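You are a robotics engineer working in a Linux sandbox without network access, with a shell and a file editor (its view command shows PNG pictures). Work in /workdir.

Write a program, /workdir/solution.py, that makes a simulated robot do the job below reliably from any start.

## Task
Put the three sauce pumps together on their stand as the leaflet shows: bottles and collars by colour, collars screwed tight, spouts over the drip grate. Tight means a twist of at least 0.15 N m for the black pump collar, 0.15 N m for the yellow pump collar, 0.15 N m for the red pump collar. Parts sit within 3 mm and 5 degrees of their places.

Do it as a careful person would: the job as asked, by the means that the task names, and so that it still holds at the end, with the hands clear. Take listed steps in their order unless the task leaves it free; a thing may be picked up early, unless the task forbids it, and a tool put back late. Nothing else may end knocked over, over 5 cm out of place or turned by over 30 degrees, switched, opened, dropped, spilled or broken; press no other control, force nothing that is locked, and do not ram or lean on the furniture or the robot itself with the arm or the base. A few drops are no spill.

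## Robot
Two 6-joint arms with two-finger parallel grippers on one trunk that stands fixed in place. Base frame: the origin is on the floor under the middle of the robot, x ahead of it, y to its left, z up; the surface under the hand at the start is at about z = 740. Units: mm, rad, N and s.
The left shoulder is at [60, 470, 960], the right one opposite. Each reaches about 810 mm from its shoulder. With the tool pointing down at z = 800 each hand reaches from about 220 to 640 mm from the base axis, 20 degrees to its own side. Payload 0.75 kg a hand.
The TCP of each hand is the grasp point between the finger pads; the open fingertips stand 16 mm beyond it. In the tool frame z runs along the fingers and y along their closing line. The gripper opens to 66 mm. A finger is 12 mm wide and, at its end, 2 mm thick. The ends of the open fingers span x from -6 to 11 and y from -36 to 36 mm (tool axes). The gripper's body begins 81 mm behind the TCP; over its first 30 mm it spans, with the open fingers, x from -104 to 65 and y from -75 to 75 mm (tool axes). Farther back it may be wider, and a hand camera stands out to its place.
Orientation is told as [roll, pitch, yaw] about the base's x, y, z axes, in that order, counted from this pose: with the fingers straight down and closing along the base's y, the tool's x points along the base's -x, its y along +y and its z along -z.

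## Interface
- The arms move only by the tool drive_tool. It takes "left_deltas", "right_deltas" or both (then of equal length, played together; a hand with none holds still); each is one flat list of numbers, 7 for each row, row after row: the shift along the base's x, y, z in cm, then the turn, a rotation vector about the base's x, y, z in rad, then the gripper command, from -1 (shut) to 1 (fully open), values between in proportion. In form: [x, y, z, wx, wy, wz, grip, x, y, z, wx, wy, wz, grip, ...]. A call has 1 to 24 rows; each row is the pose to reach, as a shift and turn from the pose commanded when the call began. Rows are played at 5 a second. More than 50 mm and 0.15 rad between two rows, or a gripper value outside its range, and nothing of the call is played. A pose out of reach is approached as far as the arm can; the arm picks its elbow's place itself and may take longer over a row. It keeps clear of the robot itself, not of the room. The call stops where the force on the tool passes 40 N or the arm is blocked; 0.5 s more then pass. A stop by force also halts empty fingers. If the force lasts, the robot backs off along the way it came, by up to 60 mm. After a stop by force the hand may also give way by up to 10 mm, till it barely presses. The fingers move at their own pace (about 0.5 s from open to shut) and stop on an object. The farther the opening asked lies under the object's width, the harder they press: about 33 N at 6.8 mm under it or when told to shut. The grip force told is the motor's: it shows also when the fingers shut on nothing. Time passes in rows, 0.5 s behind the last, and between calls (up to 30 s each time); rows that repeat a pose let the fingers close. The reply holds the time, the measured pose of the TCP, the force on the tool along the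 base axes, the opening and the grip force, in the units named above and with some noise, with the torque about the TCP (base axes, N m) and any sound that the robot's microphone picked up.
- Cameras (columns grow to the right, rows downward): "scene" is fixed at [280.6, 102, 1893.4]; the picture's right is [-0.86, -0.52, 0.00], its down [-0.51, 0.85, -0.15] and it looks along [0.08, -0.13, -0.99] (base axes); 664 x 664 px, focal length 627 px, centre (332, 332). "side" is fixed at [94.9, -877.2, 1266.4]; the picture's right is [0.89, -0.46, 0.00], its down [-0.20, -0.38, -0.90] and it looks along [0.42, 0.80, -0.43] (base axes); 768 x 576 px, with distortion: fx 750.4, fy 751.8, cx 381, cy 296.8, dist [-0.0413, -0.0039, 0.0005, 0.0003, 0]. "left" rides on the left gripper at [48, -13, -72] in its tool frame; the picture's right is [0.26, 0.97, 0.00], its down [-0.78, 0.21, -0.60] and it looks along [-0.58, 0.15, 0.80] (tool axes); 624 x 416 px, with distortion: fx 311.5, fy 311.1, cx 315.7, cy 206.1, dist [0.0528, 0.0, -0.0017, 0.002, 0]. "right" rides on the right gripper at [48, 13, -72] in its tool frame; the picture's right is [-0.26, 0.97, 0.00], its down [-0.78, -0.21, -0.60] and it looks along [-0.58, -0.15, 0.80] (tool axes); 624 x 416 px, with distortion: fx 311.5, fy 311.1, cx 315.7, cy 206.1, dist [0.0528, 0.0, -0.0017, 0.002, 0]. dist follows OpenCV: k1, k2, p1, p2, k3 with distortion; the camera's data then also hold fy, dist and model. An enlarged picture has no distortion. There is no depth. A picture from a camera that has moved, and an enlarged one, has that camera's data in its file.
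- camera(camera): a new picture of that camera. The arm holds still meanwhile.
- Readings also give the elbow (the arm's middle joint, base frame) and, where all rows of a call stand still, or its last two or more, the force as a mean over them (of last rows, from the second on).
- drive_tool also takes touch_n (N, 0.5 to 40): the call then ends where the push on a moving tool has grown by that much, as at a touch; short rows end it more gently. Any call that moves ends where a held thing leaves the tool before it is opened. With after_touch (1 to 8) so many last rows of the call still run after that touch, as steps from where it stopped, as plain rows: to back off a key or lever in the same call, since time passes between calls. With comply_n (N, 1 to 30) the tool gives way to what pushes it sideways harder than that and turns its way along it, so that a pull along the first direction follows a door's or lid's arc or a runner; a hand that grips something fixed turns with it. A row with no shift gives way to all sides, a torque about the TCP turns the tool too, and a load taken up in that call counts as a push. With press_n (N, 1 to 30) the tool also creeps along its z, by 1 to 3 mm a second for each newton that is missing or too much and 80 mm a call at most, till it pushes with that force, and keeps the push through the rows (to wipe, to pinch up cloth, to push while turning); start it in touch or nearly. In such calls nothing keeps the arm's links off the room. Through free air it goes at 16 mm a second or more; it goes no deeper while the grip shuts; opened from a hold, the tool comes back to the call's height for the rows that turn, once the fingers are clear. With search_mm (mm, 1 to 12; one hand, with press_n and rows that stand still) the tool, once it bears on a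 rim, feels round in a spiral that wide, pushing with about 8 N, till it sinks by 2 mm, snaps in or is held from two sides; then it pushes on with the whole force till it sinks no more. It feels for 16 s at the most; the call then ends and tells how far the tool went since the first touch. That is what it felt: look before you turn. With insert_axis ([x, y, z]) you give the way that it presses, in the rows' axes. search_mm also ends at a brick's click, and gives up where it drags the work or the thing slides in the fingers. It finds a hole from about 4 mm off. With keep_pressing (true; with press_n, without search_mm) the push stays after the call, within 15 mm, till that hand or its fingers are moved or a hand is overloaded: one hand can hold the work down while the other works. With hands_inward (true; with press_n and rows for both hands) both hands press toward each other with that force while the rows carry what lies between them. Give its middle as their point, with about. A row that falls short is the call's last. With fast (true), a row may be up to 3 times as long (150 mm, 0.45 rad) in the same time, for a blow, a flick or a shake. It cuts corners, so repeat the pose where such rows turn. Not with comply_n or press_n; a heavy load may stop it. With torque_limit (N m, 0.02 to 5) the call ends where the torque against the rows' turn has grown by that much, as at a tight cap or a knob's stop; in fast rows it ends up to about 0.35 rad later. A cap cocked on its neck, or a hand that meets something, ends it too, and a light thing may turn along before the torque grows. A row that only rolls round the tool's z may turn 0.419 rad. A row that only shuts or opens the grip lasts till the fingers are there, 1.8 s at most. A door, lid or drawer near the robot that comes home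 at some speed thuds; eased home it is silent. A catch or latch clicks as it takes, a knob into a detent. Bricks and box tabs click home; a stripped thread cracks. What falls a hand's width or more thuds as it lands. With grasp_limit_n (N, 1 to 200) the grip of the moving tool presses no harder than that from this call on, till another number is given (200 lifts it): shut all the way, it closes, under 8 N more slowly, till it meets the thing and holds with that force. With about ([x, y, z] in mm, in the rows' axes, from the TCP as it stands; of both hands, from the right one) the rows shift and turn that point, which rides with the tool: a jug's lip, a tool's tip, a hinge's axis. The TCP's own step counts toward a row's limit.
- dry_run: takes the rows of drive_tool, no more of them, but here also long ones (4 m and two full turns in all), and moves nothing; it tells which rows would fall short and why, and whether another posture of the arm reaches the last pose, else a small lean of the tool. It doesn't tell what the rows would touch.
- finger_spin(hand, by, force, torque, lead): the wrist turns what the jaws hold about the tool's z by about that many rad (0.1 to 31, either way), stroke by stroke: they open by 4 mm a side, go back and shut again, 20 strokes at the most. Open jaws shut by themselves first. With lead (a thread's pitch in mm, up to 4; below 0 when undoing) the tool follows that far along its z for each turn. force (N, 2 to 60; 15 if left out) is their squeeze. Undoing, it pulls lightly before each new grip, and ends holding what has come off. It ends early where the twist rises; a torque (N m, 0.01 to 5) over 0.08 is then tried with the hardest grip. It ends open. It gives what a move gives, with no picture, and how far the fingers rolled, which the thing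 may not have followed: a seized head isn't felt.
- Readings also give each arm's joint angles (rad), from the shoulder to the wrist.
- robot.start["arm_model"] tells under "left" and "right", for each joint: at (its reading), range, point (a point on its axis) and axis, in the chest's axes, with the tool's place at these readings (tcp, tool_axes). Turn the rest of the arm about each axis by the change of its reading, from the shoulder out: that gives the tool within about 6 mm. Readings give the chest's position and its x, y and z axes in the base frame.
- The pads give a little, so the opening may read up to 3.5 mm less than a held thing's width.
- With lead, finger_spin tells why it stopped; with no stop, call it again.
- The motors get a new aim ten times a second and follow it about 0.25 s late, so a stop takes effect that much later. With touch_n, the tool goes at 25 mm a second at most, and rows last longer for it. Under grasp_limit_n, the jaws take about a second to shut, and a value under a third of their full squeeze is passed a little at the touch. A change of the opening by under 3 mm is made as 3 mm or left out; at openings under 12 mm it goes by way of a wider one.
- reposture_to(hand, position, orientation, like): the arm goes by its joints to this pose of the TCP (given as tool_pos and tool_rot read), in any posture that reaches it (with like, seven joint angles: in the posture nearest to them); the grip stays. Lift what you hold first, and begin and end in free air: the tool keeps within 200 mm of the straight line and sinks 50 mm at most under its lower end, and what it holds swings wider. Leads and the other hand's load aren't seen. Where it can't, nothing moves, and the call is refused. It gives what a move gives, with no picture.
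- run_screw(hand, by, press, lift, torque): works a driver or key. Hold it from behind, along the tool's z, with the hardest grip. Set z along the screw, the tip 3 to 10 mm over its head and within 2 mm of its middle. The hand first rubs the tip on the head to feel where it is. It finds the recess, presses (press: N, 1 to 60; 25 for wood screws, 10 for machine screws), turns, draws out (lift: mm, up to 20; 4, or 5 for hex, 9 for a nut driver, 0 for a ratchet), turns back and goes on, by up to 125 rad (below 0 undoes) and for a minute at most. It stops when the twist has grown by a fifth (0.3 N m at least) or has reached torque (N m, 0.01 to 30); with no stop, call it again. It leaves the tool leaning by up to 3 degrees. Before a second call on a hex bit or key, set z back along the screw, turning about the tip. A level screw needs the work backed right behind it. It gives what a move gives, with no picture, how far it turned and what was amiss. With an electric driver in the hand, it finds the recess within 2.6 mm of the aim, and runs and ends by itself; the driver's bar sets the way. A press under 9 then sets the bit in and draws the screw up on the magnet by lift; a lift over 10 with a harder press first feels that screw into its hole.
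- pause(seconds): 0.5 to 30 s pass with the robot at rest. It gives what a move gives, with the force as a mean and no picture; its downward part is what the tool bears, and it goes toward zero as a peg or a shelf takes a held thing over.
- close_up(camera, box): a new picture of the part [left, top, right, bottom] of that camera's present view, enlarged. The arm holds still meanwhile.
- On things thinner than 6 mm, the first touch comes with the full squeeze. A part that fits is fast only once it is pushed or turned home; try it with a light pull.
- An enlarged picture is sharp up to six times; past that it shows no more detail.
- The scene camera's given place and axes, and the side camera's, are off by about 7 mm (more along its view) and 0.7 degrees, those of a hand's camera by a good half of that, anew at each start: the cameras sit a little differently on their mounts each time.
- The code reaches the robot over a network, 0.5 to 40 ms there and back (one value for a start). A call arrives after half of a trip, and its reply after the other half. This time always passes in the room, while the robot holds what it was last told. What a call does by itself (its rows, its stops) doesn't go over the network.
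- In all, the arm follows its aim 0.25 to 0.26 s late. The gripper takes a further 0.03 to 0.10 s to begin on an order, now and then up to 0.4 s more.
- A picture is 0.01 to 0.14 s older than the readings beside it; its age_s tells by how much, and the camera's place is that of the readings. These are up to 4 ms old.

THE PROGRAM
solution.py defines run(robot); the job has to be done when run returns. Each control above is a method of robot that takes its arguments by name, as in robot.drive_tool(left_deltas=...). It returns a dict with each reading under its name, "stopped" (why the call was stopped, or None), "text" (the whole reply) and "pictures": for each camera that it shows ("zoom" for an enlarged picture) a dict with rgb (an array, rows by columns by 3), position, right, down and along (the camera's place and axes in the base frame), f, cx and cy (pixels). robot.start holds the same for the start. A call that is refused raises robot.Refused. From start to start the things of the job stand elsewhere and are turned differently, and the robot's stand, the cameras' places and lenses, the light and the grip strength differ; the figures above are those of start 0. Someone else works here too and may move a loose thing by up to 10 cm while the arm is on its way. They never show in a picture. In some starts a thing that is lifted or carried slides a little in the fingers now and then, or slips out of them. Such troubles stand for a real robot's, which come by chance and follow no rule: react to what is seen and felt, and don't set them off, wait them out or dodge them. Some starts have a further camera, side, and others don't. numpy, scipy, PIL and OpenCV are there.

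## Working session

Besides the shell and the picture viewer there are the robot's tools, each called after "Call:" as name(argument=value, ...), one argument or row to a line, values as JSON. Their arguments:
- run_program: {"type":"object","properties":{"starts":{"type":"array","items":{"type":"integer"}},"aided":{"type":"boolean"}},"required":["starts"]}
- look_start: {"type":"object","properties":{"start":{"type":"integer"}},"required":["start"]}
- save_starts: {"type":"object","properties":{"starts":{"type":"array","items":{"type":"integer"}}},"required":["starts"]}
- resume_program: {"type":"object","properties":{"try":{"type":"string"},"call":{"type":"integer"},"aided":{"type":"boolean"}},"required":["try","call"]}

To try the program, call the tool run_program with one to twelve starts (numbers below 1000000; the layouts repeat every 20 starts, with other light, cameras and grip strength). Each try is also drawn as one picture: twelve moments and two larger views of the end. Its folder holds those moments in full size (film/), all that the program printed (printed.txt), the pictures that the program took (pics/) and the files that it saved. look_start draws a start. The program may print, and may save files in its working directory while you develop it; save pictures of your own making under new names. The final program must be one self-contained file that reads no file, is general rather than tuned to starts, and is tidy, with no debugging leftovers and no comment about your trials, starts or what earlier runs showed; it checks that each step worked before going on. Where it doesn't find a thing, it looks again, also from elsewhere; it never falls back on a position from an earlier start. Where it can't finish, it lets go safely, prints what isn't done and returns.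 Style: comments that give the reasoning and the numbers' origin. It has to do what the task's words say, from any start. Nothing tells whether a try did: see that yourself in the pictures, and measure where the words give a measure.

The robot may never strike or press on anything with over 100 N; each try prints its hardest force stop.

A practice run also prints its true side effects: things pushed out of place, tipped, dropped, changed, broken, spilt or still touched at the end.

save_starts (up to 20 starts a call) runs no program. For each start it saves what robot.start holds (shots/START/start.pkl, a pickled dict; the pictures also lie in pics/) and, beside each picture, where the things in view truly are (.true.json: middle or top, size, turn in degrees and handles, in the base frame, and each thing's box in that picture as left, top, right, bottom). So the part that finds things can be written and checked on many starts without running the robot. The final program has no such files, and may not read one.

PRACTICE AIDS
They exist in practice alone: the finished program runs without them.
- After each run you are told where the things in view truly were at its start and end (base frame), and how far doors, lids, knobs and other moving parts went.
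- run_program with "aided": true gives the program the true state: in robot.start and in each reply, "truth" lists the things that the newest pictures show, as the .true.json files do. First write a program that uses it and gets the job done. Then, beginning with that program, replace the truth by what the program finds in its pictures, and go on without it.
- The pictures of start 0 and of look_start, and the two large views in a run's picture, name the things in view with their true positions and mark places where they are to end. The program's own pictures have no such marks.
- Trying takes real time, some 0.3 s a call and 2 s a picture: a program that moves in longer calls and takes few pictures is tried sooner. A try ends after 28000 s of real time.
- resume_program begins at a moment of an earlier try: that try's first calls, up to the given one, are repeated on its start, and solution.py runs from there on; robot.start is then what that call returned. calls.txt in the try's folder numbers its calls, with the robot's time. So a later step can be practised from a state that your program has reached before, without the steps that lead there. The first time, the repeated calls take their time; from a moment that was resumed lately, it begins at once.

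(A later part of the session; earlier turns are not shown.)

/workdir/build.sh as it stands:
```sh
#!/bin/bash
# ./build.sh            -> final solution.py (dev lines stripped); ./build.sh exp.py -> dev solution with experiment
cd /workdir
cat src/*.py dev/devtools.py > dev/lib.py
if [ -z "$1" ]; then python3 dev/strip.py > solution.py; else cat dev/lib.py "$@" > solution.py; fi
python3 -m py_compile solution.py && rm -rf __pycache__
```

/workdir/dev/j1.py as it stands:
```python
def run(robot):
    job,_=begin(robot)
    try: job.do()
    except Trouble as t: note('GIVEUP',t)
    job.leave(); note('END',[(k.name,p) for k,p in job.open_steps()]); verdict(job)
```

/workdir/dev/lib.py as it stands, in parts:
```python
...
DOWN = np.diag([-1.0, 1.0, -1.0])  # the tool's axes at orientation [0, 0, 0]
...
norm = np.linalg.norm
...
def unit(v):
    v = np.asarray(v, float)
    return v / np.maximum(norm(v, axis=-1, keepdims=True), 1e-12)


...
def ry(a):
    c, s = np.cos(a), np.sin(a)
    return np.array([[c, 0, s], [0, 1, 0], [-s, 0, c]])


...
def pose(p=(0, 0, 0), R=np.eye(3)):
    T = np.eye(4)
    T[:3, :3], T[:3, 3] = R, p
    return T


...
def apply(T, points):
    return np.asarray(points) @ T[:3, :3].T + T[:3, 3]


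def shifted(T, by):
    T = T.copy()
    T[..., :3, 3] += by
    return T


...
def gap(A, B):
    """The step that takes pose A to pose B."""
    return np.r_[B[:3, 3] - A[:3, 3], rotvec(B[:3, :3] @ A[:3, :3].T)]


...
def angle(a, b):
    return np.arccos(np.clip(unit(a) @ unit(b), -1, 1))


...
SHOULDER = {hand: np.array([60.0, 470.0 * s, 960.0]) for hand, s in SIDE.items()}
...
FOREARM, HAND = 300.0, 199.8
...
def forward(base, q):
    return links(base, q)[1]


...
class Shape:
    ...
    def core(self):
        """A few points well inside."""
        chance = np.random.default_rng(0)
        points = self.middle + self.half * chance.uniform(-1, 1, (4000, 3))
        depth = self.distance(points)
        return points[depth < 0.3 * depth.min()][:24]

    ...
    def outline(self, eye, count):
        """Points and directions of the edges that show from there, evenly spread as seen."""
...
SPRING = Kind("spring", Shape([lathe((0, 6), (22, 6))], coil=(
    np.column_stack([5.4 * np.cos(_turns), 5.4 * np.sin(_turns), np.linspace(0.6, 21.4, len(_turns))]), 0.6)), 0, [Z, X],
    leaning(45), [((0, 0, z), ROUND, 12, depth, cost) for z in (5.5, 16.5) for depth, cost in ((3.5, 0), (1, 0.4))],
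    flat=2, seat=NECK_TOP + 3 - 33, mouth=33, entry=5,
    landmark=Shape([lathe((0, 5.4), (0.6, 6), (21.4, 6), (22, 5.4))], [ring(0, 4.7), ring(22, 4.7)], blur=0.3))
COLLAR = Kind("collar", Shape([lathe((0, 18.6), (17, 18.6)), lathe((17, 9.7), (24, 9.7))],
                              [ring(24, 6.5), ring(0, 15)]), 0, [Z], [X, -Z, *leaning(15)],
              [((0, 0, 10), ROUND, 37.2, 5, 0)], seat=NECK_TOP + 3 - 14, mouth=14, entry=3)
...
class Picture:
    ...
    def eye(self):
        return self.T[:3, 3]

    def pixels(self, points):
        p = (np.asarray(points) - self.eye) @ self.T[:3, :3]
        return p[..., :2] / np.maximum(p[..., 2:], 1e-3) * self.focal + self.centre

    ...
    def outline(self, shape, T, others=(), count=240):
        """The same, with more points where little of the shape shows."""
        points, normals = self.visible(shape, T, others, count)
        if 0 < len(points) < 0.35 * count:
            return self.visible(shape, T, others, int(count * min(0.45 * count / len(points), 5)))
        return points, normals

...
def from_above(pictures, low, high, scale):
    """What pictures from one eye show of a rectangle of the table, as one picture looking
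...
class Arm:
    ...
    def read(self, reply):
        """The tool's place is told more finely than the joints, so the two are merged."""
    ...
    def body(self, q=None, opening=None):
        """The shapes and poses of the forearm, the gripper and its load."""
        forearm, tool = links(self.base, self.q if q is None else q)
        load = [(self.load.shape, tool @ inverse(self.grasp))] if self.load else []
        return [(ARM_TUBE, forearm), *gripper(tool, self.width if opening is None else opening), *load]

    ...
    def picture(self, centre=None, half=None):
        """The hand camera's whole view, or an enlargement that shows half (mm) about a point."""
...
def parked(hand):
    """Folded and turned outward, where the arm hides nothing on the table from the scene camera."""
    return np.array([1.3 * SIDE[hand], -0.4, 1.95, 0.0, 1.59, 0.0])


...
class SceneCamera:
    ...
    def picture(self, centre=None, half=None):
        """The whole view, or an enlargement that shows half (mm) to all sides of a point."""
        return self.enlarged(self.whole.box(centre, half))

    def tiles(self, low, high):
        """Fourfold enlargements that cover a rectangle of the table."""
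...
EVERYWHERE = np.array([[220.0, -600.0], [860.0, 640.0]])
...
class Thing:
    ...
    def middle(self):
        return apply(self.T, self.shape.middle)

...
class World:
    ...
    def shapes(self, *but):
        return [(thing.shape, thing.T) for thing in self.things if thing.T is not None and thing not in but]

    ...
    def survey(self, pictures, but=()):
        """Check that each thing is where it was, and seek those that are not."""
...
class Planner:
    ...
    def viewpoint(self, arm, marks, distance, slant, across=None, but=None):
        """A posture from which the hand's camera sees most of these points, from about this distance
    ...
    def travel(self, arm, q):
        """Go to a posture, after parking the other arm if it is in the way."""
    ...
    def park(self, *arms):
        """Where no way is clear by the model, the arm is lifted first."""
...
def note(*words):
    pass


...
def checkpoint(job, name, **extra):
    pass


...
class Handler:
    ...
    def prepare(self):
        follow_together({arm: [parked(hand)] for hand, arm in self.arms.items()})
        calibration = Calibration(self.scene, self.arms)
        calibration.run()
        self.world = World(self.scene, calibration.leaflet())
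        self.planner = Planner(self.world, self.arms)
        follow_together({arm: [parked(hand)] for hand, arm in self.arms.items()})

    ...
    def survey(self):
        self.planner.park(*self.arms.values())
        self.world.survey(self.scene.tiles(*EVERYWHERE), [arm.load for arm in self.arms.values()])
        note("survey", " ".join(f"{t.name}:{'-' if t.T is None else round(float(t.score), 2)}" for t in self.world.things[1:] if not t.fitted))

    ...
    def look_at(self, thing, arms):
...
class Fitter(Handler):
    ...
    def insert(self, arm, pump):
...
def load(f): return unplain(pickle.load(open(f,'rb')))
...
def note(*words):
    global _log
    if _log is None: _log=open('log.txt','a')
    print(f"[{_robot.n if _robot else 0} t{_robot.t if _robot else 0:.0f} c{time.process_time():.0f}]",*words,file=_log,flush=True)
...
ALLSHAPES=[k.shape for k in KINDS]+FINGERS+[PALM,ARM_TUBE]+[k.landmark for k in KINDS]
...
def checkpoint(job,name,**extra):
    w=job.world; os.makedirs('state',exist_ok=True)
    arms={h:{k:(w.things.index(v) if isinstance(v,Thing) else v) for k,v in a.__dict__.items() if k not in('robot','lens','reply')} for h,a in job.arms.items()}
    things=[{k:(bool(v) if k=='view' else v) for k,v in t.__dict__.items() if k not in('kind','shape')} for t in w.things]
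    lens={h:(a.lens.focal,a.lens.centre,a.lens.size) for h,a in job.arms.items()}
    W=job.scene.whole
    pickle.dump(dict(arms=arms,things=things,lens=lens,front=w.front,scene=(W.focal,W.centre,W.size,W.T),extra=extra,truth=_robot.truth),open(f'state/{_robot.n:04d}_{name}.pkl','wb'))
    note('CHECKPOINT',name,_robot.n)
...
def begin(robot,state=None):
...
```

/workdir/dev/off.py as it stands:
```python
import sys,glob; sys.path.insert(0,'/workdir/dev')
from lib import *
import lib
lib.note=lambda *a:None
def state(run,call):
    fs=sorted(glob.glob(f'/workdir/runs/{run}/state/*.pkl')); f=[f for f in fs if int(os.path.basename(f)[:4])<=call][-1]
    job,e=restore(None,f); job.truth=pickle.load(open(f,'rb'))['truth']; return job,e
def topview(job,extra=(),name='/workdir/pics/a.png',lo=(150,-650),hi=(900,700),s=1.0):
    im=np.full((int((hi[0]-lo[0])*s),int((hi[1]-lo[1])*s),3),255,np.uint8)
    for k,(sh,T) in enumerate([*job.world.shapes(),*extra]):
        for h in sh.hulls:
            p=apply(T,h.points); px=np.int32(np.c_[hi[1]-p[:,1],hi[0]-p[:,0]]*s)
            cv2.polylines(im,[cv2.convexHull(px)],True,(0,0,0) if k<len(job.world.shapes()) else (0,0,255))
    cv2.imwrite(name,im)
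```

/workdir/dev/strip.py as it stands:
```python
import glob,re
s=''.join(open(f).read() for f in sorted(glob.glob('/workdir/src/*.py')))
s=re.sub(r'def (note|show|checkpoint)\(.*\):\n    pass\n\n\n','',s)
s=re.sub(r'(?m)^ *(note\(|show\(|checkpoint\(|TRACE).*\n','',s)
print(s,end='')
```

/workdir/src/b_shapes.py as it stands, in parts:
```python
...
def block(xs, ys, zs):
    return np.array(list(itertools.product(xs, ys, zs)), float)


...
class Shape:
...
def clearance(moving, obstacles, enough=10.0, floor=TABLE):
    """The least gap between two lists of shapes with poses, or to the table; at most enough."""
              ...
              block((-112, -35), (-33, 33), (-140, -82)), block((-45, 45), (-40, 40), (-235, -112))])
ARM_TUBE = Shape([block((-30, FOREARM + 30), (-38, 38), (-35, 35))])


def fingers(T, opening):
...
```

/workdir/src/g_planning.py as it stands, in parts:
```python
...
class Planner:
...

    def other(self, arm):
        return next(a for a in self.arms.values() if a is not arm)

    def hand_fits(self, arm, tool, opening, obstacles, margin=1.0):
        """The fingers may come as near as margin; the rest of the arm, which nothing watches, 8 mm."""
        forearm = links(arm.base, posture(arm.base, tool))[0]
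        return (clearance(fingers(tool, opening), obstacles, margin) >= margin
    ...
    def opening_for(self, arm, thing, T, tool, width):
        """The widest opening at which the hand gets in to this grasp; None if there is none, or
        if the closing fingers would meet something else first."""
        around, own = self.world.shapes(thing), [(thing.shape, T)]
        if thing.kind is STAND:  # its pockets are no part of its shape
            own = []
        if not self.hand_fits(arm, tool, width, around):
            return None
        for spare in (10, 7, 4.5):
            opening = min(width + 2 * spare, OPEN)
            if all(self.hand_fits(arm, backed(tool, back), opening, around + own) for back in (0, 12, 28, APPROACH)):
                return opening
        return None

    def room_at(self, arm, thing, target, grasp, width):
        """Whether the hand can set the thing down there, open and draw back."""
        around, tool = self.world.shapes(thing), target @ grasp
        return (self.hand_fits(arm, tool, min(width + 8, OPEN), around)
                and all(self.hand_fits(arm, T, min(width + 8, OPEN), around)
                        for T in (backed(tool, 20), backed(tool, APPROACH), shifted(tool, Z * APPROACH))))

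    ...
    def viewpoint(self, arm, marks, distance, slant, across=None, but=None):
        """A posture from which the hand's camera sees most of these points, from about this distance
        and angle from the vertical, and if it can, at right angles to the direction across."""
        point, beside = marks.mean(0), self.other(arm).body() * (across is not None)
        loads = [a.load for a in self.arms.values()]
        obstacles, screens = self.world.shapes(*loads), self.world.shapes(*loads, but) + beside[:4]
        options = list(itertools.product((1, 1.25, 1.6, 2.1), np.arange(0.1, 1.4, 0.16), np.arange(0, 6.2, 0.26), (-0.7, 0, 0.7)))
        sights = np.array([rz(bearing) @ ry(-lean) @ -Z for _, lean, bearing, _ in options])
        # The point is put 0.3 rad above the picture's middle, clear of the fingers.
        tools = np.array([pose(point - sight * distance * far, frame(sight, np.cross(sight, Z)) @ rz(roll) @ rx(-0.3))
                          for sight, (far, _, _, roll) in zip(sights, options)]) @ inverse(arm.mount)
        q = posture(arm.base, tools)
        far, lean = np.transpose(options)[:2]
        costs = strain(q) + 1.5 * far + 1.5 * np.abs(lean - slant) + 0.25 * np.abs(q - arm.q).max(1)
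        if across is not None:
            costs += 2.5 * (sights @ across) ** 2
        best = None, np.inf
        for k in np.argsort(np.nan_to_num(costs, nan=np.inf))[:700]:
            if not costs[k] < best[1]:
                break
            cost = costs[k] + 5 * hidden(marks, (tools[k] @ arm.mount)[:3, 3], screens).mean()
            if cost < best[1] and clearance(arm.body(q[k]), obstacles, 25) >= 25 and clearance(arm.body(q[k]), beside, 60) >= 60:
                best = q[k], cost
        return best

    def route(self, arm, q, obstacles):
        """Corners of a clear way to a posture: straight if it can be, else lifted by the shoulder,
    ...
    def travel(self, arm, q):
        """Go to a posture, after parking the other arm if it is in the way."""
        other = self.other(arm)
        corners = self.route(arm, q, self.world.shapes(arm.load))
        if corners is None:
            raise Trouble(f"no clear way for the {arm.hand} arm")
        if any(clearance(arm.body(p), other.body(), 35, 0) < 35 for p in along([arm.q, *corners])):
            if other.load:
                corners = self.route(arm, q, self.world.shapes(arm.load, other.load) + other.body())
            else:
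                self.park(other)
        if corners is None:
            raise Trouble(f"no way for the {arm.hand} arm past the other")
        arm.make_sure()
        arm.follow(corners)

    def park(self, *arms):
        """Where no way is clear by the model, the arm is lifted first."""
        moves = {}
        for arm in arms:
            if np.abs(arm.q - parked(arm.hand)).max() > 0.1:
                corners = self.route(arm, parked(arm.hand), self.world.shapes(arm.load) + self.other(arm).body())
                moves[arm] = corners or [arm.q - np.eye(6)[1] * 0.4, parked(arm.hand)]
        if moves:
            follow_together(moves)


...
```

```bash
cd /workdir && cat >> dev/off.py <<'E'
LAYOUTS=[f'050_start{40+k}' for k in range(10)]+[f'049_start{30+k}' for k in range(10)]
def truthname(t): return {'stand':'sauce stand','gutter':'drip gutter','grate':'drip grate','bottle':f'{t.tint} sauce bottle','collar':f'{t.tint} pump collar'}.get(t.kind.name,'pump '+t.kind.name)
def compare(job,truth):
    out=[]
    w=job.world; off=None
    for t in [w.stand,*w.parts]:
        c=[i for i in truth if i['name']==truthname(t)]
        if t.T is None: out.append((t.name,'lost')); continue
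        if not c: continue
        i=min(c,key=lambda i:norm(np.subtract(i['centre'],t.middle)[:2])); d=np.subtract(i['centre'],t.middle); tilt=np.degrees(angle(t.T[:3,2],Z))
        if t.kind is SPRING: tilt=min(tilt,180-tilt); i=dict(i,tilt=min(i['tilt'],180-i['tilt']))
        if norm(d[:2])>22 or abs(d[2])>7 or abs(tilt-i['tilt'])>14: out.append((t.name,np.round(d).tolist(),round(tilt),i['tilt'],round(float(t.score),2)))
    return out
E
python3 - <<'E'
import sys; sys.path.insert(0,'dev')
from off import *
for L,r in enumerate(LAYOUTS):
    job,_=state(r,999); tr=load(f'runs/{r}/tiles.pkl')['truth']
    print(L,compare(job,tr),'low',[(t.name,round(float(t.score),2)) for t in job.world.parts if t.score<0.35])
E
```

```text
0 [('head', [-5.0, -8.0, -11.0], 68, 71, 0.47), ('spring', [-6.0, 1.0, -1.0], 20, 0, 0.69), ('spring', [-7.0, -0.0, -1.0], 24, 0, 0.64), ('spring', [-7.0, -7.0, -6.0], 18, 90, 0.35)] low [('spring', 0.35)]
1 [('grate', [3.0, 15.0, -1.0], 120, 24, 0.31), ('spring', [10.0, 5.0, -1.0], 24, 0, 0.75), ('spring', [9.0, 4.0, -2.0], 25, 0, 0.62), ('spring', [9.0, 3.0, -1.0], 23, 0, 0.6)] low [('grate', 0.31), ('black bottle', 0.27)]
2 [('spring', [2.0, 8.0, -1.0], 17, 0, 0.75), ('spring', [1.0, 8.0, -1.0], 19, 0, 0.72), ('spring', [-28.0, -27.0, -5.0], 16, 0, 0.41)] low []
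3 [('spring', [5.0, 13.0, -1.0], 16, 0, 0.77)] low [('head', 0.35)]
4 [('head', [5.0, 7.0, -12.0], 71, 81, 0.4)] low [('black bottle', 0.3)]
5 [('yellow bottle', [-11.0, 1.0, 8.0], 0, 0, 0.56), ('head', [-9.0, -9.0, -14.0], 45, 81, 0.36), ('spring', [-9.0, 6.0, -2.0], 29, 0, 0.69), ('spring', [-8.0, 4.0, -1.0], 21, 0, 0.48), ('spring', [-10.0, 6.0, -1.0], 21, 0, 0.46)] low []
6 [('spring', [-3.0, 9.0, -1.0], 21, 0, 0.69), ('spring', [-6.0, 8.0, -1.0], 21, 0, 0.59), ('spring', [-2.0, 6.0, -1.0], 16, 0, 0.56)] low []
7 [('black collar', [-229.0, -185.0, -2.0], 91, 17, 0.43)] low []
8 [('spring', [4.0, 0.0, -1.0], 15, 0, 0.75), ('spring', [4.0, -0.0, -1.0], 16, 0, 0.65)] low []
9 [('red bottle', [-8.0, 7.0, 13.0], 117, 8, 0.43), ('spring', [-6.0, 6.0, -1.0], 16, 0, 0.75), ('spring', [-6.0, 6.0, -1.0], 15, 0, 0.71), ('spring', [-8.0, -5.0, -1.0], 21, 0, 0.51)] low []
10 [('spring', [-6.0, -1.0, -1.0], 20, 0, 0.75), ('spring', [-5.0, 1.0, -1.0], 21, 0, 0.72), ('spring', [-6.0, 2.0, -1.0], 23, 0, 0.52)] low []
11 [('spring', [0.0, 2.0, -1.0], 16, 0, 0.77), ('spring', [2.0, 2.0, -1.0], 23, 0, 0.58), ('spring', [2.0, 2.0, -1.0], 24, 0, 0.55)] low []
12 [('spring', [-2.0, 2.0, -1.0], 20, 0, 0.77), ('spring', [-1.0, 1.0, -1.0], 21, 0, 0.7), ('spring', [4.0, -2.0, -6.0], 14, 90, 0.35)] low [('spring', 0.35)]
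13 [('head', [12.0, -24.0, -46.0], 84, 34, 0.39), ('spring', [-2.0, 4.0, -3.0], 21, 0, 0.68), ('spring', [-3.0, 5.0, -1.0], 20, 0, 0.62), ('spring', [-2.0, 5.0, -2.0], 27, 0, 0.57)] low []
14 [('spring', [-8.0, 7.0, -1.0], 17, 0, 0.73), ('spring', [-11.0, 7.0, -1.0], 17, 0, 0.65), ('spring', [-14.0, 4.0, -6.0], 12, 90, 0.38)] low [('black bottle', 0.35), ('head', 0.35), ('head', 0.34)]
15 [('spring', [-2.0, 6.0, -1.0], 19, 0, 0.73), ('spring', [-2.0, 6.0, -1.0], 18, 0, 0.72), ('spring', [-3.0, 1.0, -21.0], 19, 0, 0.67)] low []
16 [('spring', [-4.0, 7.0, -3.0], 34, 0, 0.59), ('spring', [-4.0, 6.0, -1.0], 48, 0, 0.49), ('spring', [-5.0, 10.0, -1.0], 43, 0, 0.49)] low []
17 [('head', [-1.0, -10.0, -11.0], 42, 52, 0.36), ('spring', [1.0, 3.0, -2.0], 28, 0, 0.72), ('spring', [2.0, 3.0, -1.0], 32, 0, 0.56), ('spring', [4.0, -5.0, -20.0], 28, 0, 0.54)] low [('head', 0.34)]
18 [] low []
19 [('spring', [4.0, 1.0, -1.0], 24, 0, 0.59), ('spring', [4.0, -1.0, -1.0], 15, 0, 0.59), ('spring', [5.0, 2.0, -2.0], 31, 0, 0.48)] low []
```

```bash
cd /workdir && cat > dev/s1.py <<'E'
from off import *
cases=[(13,'pump head',(537,-276)),(9,'red sauce bottle',(667,446)),(7,'black pump collar',(364,265)),(2,'pump spring',None),(1,'drip grate',None),(15,'pump spring',None),(17,'pump spring',None),(0,'pump head',(448,-262)),(5,'pump head',(362,-183)),(17,'pump head',None),(0,'pump spring',(280,-244)),(16,'pump spring',None)]
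ims=[]
for L,name,at in cases:
    r=LAYOUTS[L]; job,_=state(r,999); d=load(f'runs/{r}/tiles.pkl'); w=job.world
    c=[i for i in d['truth'] if i['name']==name]
    def err(i): return min(norm(np.subtract(i['centre'],t.middle)*[1,1,2]) for t in w.parts if truthname(t)==name)
    i=max(c,key=err) if at is None else min(c,key=lambda i:norm(np.subtract(i['centre'][:2],at)))
    p=np.array(i['centre'][:2]); half=125 if 'grate' in name else 80 if 'bottle' in name else 60 if 'head' in name else 40
    v=from_above(d['tiles'],p-half,p+half,160/half)
    im=np.uint8(255*(v.rgb/255)**.7)
    for t in w.parts:
        if norm(t.middle[:2]-p)<half*1.5:
            pts,_=v.outline(t.shape,t.T,[],150)
            for u in v.pixels(pts): im[int(np.clip(u[1],0,319)),int(np.clip(u[0],0,319))]=(0,255,0)
    cv2.putText(im,f'{L} {name}',(3,14),0,.5,(255,255,255),1); ims.append(cv2.resize(im,(320,320)))
cv2.imwrite('pics/a.png',np.vstack([np.hstack(ims[k:k+4]) for k in range(0,12,4)])[:,:,::-1])
E
python3 dev/s1.py
```

```text
(no output)
```

View /workdir/pics/a.png

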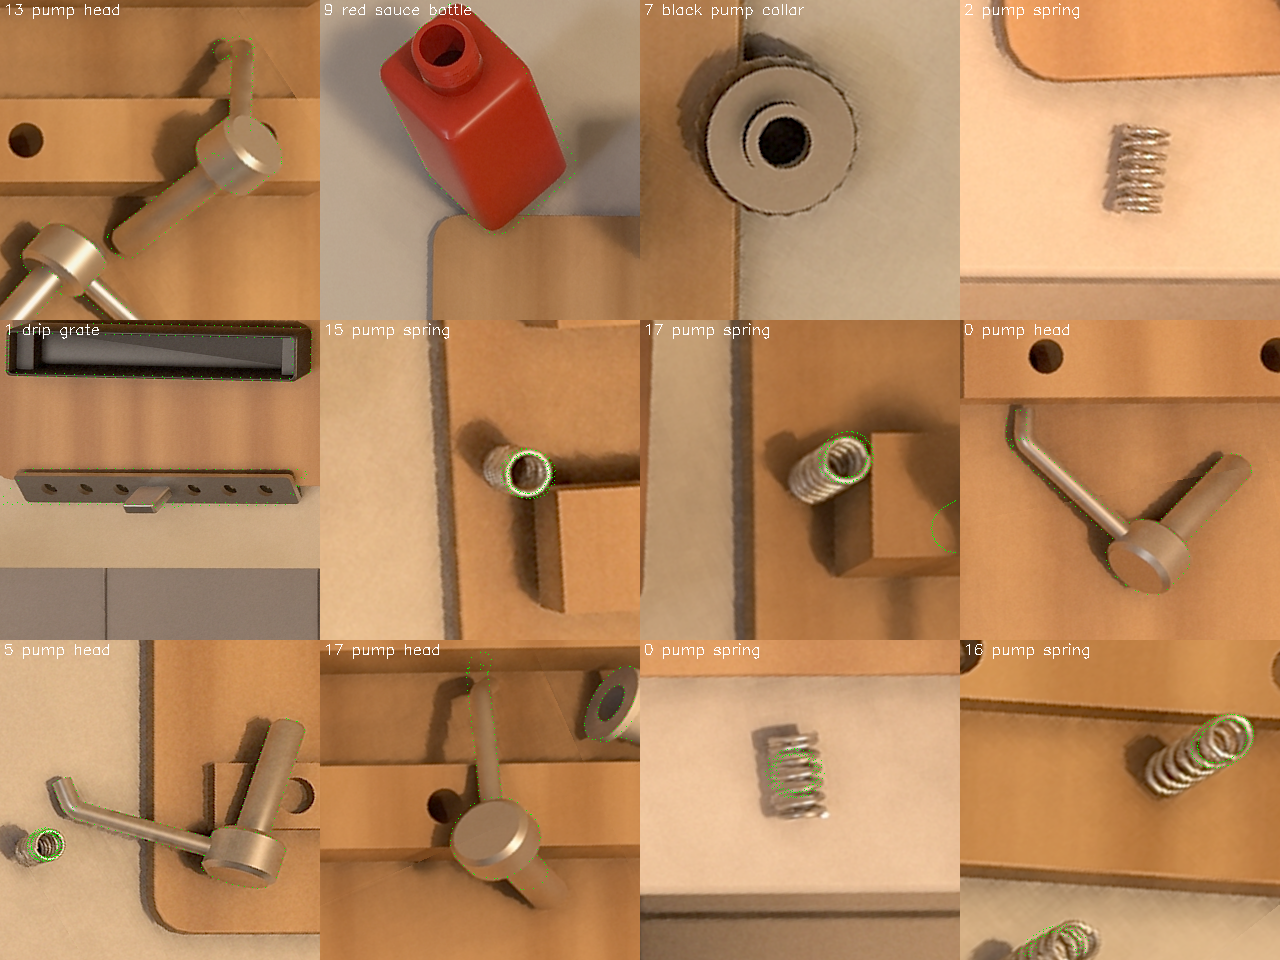

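```bash
cd /workdir && python3 - <<'E'
import re
def sub(f,a,b,n=1):
    s=open(f).read(); assert s.count(a)>=1,(f,a); open(f,'w').write(s.replace(a,b) if n==0 else s.replace(a,b,n))
sub('src/b_shapes.py','''ARM_TUBE = Shape([block((-30, FOREARM + 30), (-38, 38), (-35, 35))])
''','''ARM_TUBE = Shape([block((-30, FOREARM + 30), (-38, 38), (-35, 35))])
TRUNK = Shape([block((-300, 180), (-610, 610), (780, 845))])  # the platform that carries the arms, with 12 mm to spare
''')
sub('src/g_planning.py','''    def other(self, arm):
        return next(a for a in self.arms.values() if a is not arm)
''','''    def other(self, arm):
        return next(a for a in self.arms.values() if a is not arm)

    def obstacles(self, *but):
        return [*self.world.shapes(*but), (TRUNK, np.eye(4))]
''')
s=open('src/g_planning.py').read()
s=s.replace('around, own = self.world.shapes(thing), [(thing.shape, T)]','around, own = self.obstacles(thing), [(thing.shape, T)]')
s=s.replace('around, tool = self.world.shapes(thing), target @ grasp','around, tool = self.obstacles(thing), target @ grasp')
s=s.replace('obstacles, screens = self.world.shapes(*loads),','obstacles, screens = self.obstacles(*loads),')
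s=s.replace('self.route(arm, q, self.world.shapes(arm.load))','self.route(arm, q, self.obstacles(arm.load))')
s=s.replace('self.route(arm, q, self.world.shapes(arm.load, other.load) + other.body())','self.route(arm, q, self.obstacles(arm.load, other.load) + other.body())')
s=s.replace('self.route(arm, parked(arm.hand), self.world.shapes(arm.load) + self.other(arm).body())','self.route(arm, parked(arm.hand), self.obstacles(arm.load) + self.other(arm).body())')
open('src/g_planning.py','w').write(s)
E
./build.sh dev/j1.py; python3 - <<'E'
import sys; sys.path.insert(0,'dev')
from off import *
job,_=state(LAYOUTS[0],999)
for a in job.arms.values():
    print(forward(a.base,parked(a.hand))[:3,3], clearance(a.body(parked(a.hand)),[(TRUNK,np.eye(4))],100,0), len(TRUNK.skin))
E
grep -h "out of reach" runs/048_start2*/trace.txt | cut -c1-420 | awk 'NR%15==1' | head -4
```

```text
[ 123.74  699.59 1065.95] 100 2553
[ 123.74 -699.59 1065.95] 100 2553
#152 t246.2 drive_tool {'right_deltas': 18} r:[119.9, -106.2, 1057.5] F[3.3, -11.1, -2.8] w20.6  ["right hand out of reach, approached as far as the arm can: row 13 (row 13: the arm would meet the robot's body; short by 4.0 mm and 0.017 rad)"]
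#397 t526.0 drive_tool {'right_deltas': 13} r:[211.2, -133.7, 909.2] F[1.2, 1.6, 4.8] w20.6  ["right hand out of reach, approached as far as the arm can: row 12 (row 12: the arm would meet the robot's body; short by 19.0 mm and 0.052 rad)", 'stops so far: 1']
#275 t376.6 drive_tool {'right_deltas': 5} r:[244.2, -38.7, 901.6] F[0.5, 0.1, 4.5] w65.9  ["right hand out of reach, approached as far as the arm can: row 5 (row 5: the arm would meet the robot's body; short by 3.0 mm and 0.0 rad)"]
```

```bash
cd /workdir && grep -h "out of reach" runs/04[5-8]_start*/trace.txt | sed -E 's/.* ([lr]):\[([^]]*)\].*\(row [0-9]+: ([^;]*);.*/\1 \2 \3/' | awk '{printf "%s %d %d %d %s %s %s\n",$1,int($2/20)*20,int($3/20)*20,int($4/20)*20,$(NF-2),$(NF-1),$NF}' | sort | uniq -c; grep -B1 -A2 "^#152 " runs/048_start2*/trace.txt | grep -B1 -A2 "out of reach" | cut -c1-200; ls runs/048_start20 runs/048_start20/film | head -30
```

```text
      1 r 100 -100 1040 the robot's body
      1 r 100 -40 880 the robot's body
      3 r 100 -80 1000 the robot's body
      1 r 100 -80 1020 the robot's body
      1 r 100 -80 980 the robot's body
      1 r 120 -40 880 the robot's body
      1 r 140 -80 860 the robot's body
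      1 r 140 -80 880 the robot's body
      2 r 140 40 880 the robot's body
      7 r 160 0 900 the robot's body
      1 r 180 0 900 the robot's body
     13 r 200 -120 900 the robot's body
      1 r 200 -40 900 the robot's body
      2 r 220 -100 900 the robot's body
      4 r 240 -100 900 the robot's body
      1 r 240 -120 900 the robot's body
      1 r 240 -20 900 the robot's body
      1 r 240 -40 900 the robot's body
      1 r 80 80 880 the robot's body
runs/048_start20/trace.txt-#151 t243.0 drive_tool {'right_deltas': 24} r:[350.2, -365.6, 1047.9] F[-7.5, -6.8, -4.6] w20.6  []
runs/048_start20/trace.txt:#152 t246.2 drive_tool {'right_deltas': 18} r:[119.9, -106.2, 1057.5] F[3.3, -11.1, -2.8] w20.6  ["right hand out of reach, approached as far as the arm can: row 13 (row 13:
runs/048_start20/trace.txt-#153 t246.2 close_up {'camera': 'right'}   
runs/048_start20/trace.txt-#154 t247.4 drive_tool {'left_deltas': 2} l:[318.6, -29.2, 783.1] F[11.1, -20.5, -6.0] w35.0  []
runs/048_start20:
calls.txt
end.pkl
film
film.png
log.txt
pics
printed.txt
show
solution.py
state
trace.txt

runs/048_start20/film:
00_0s.png
01_81s.png
02_134s.png
03_229s.png
04_319s.png
05_490s.png
06_684s.png
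07_993s.png
08_1167s.png
09_1435s.png
10_1685s.png
11_1947s.png
```

View /workdir/start0/pics/000_scene.png

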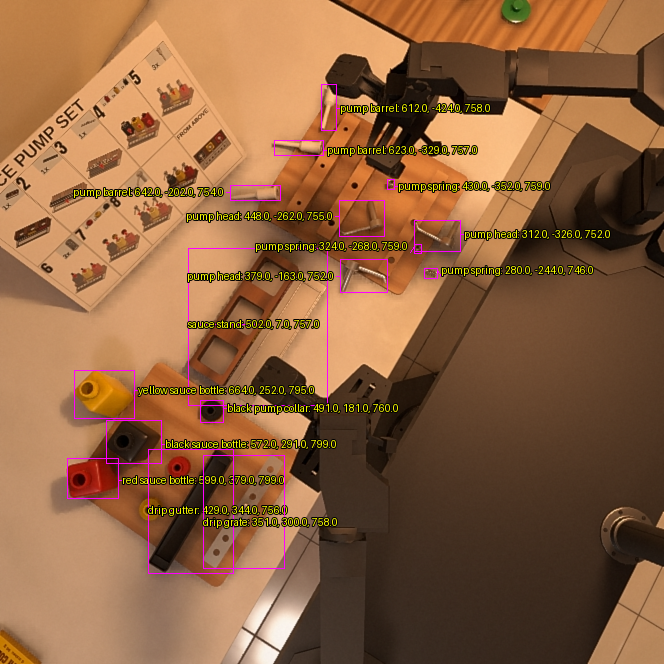

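```bash
cd /workdir && cat > dev/e20.py <<'E'
def truthname(t): return {'stand':'sauce stand','gutter':'drip gutter','grate':'drip grate','bottle':f'{t.tint} sauce bottle','collar':f'{t.tint} pump collar'}.get(t.kind.name,'pump '+t.kind.name)
def run(robot):
    job,_=begin(robot); job.prepare()
    tiles=job.scene.tiles(*EVERYWHERE); truth=job.robot.camera(camera='scene')['truth']
    w=job.world; w.survey(tiles)
    for arm in job.arms.values():
        with contextlib.suppress(Trouble): job.look_at(w.stand,[arm]); arm.base_at_stand=arm.base
    checkpoint(job,'surveyed')
    pack=lambda P:(cv2.imencode('.png',P.rgb)[1],P.focal,P.centre,P.T,[(ALLSHAPES.index(s),T) for s,T in P.blockers])
    out=[]; used=[]
    for k,t in enumerate(w.parts):
        if t.kind in(COLLAR,) and t.tint!='black' or t.T is None: continue
        c=[i for i in truth if i['name']==truthname(t)]
        def taken(i): return any(norm(np.subtract(i['centre'],u.middle)[:2])<25 for u in w.parts if u.kind is t.kind and u.T is not None)
        i=min(c,key=lambda i:norm(np.subtract(i['centre'],t.middle)[:2]),default=None); places=[t.T]
        if i is not None and norm(np.subtract(i['centre'],t.middle)[:2])>32:
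            places+=[shifted(t.T,np.subtract(j['centre'],t.middle)) for j in c if not taken(j)][:1]
        for T in places:
            shape=t.kind.landmark; marks=apply(T,shape.core[:12]); mid=apply(T,shape.middle)
            arm=min(job.arms.values(),key=lambda a:norm(a.base-mid)); pics=[]; across=None
            for slant in (0.5,0.7):
                q,cost=job.planner.viewpoint(arm,marks,130+shape.radius,slant,across,but=t)
                if q is None: continue
                try: job.planner.travel(arm,q)
                except Trouble as e: note('TROUBLE','travel',e); continue
                P=arm.picture(mid,shape.radius+22); pics.append(pack(P)); across=unit((mid-P.eye)*[1,1,0])
                note(t.name,round(cost,2),P.eye-mid)
            out.append(dict(k=k,T=T,pics=pics,hand=arm.hand,true=T is not places[0] or len(places)==1))
    pickle.dump(dict(looks=out,truth=truth,tiles=[pack(P) for P in tiles]),open('looks.pkl','wb'))
    job.planner.park(*job.arms.values())
    if 0<=truth[0]['centre'][1]<=40:
        arm=job.arms['right']
        for y in (0,-120,-240):
            for z in (880,960,1040,1120):
                for lean in (0,1.1):
                    R=ry(-lean)@DOWN; start=forward(SHOULDER['right'],arm.motors+arm.lag)
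                    Ts=[pose([x,y,z],R) for x in range(380,-60,-20)]
                    rows=[float(v) for T in Ts for s in [gap(start,T)] for v in (*s[:3]/10,*s[3:],1)]
                    try: txt=job.robot._r.dry_run(right_deltas=rows)['text']
                    except Exception as e: txt=str(e)
                    note('DRY',y,z,lean,txt[:300].replace('\n',' '))
E
./build.sh dev/e20.py
```

```text
(no output)
```

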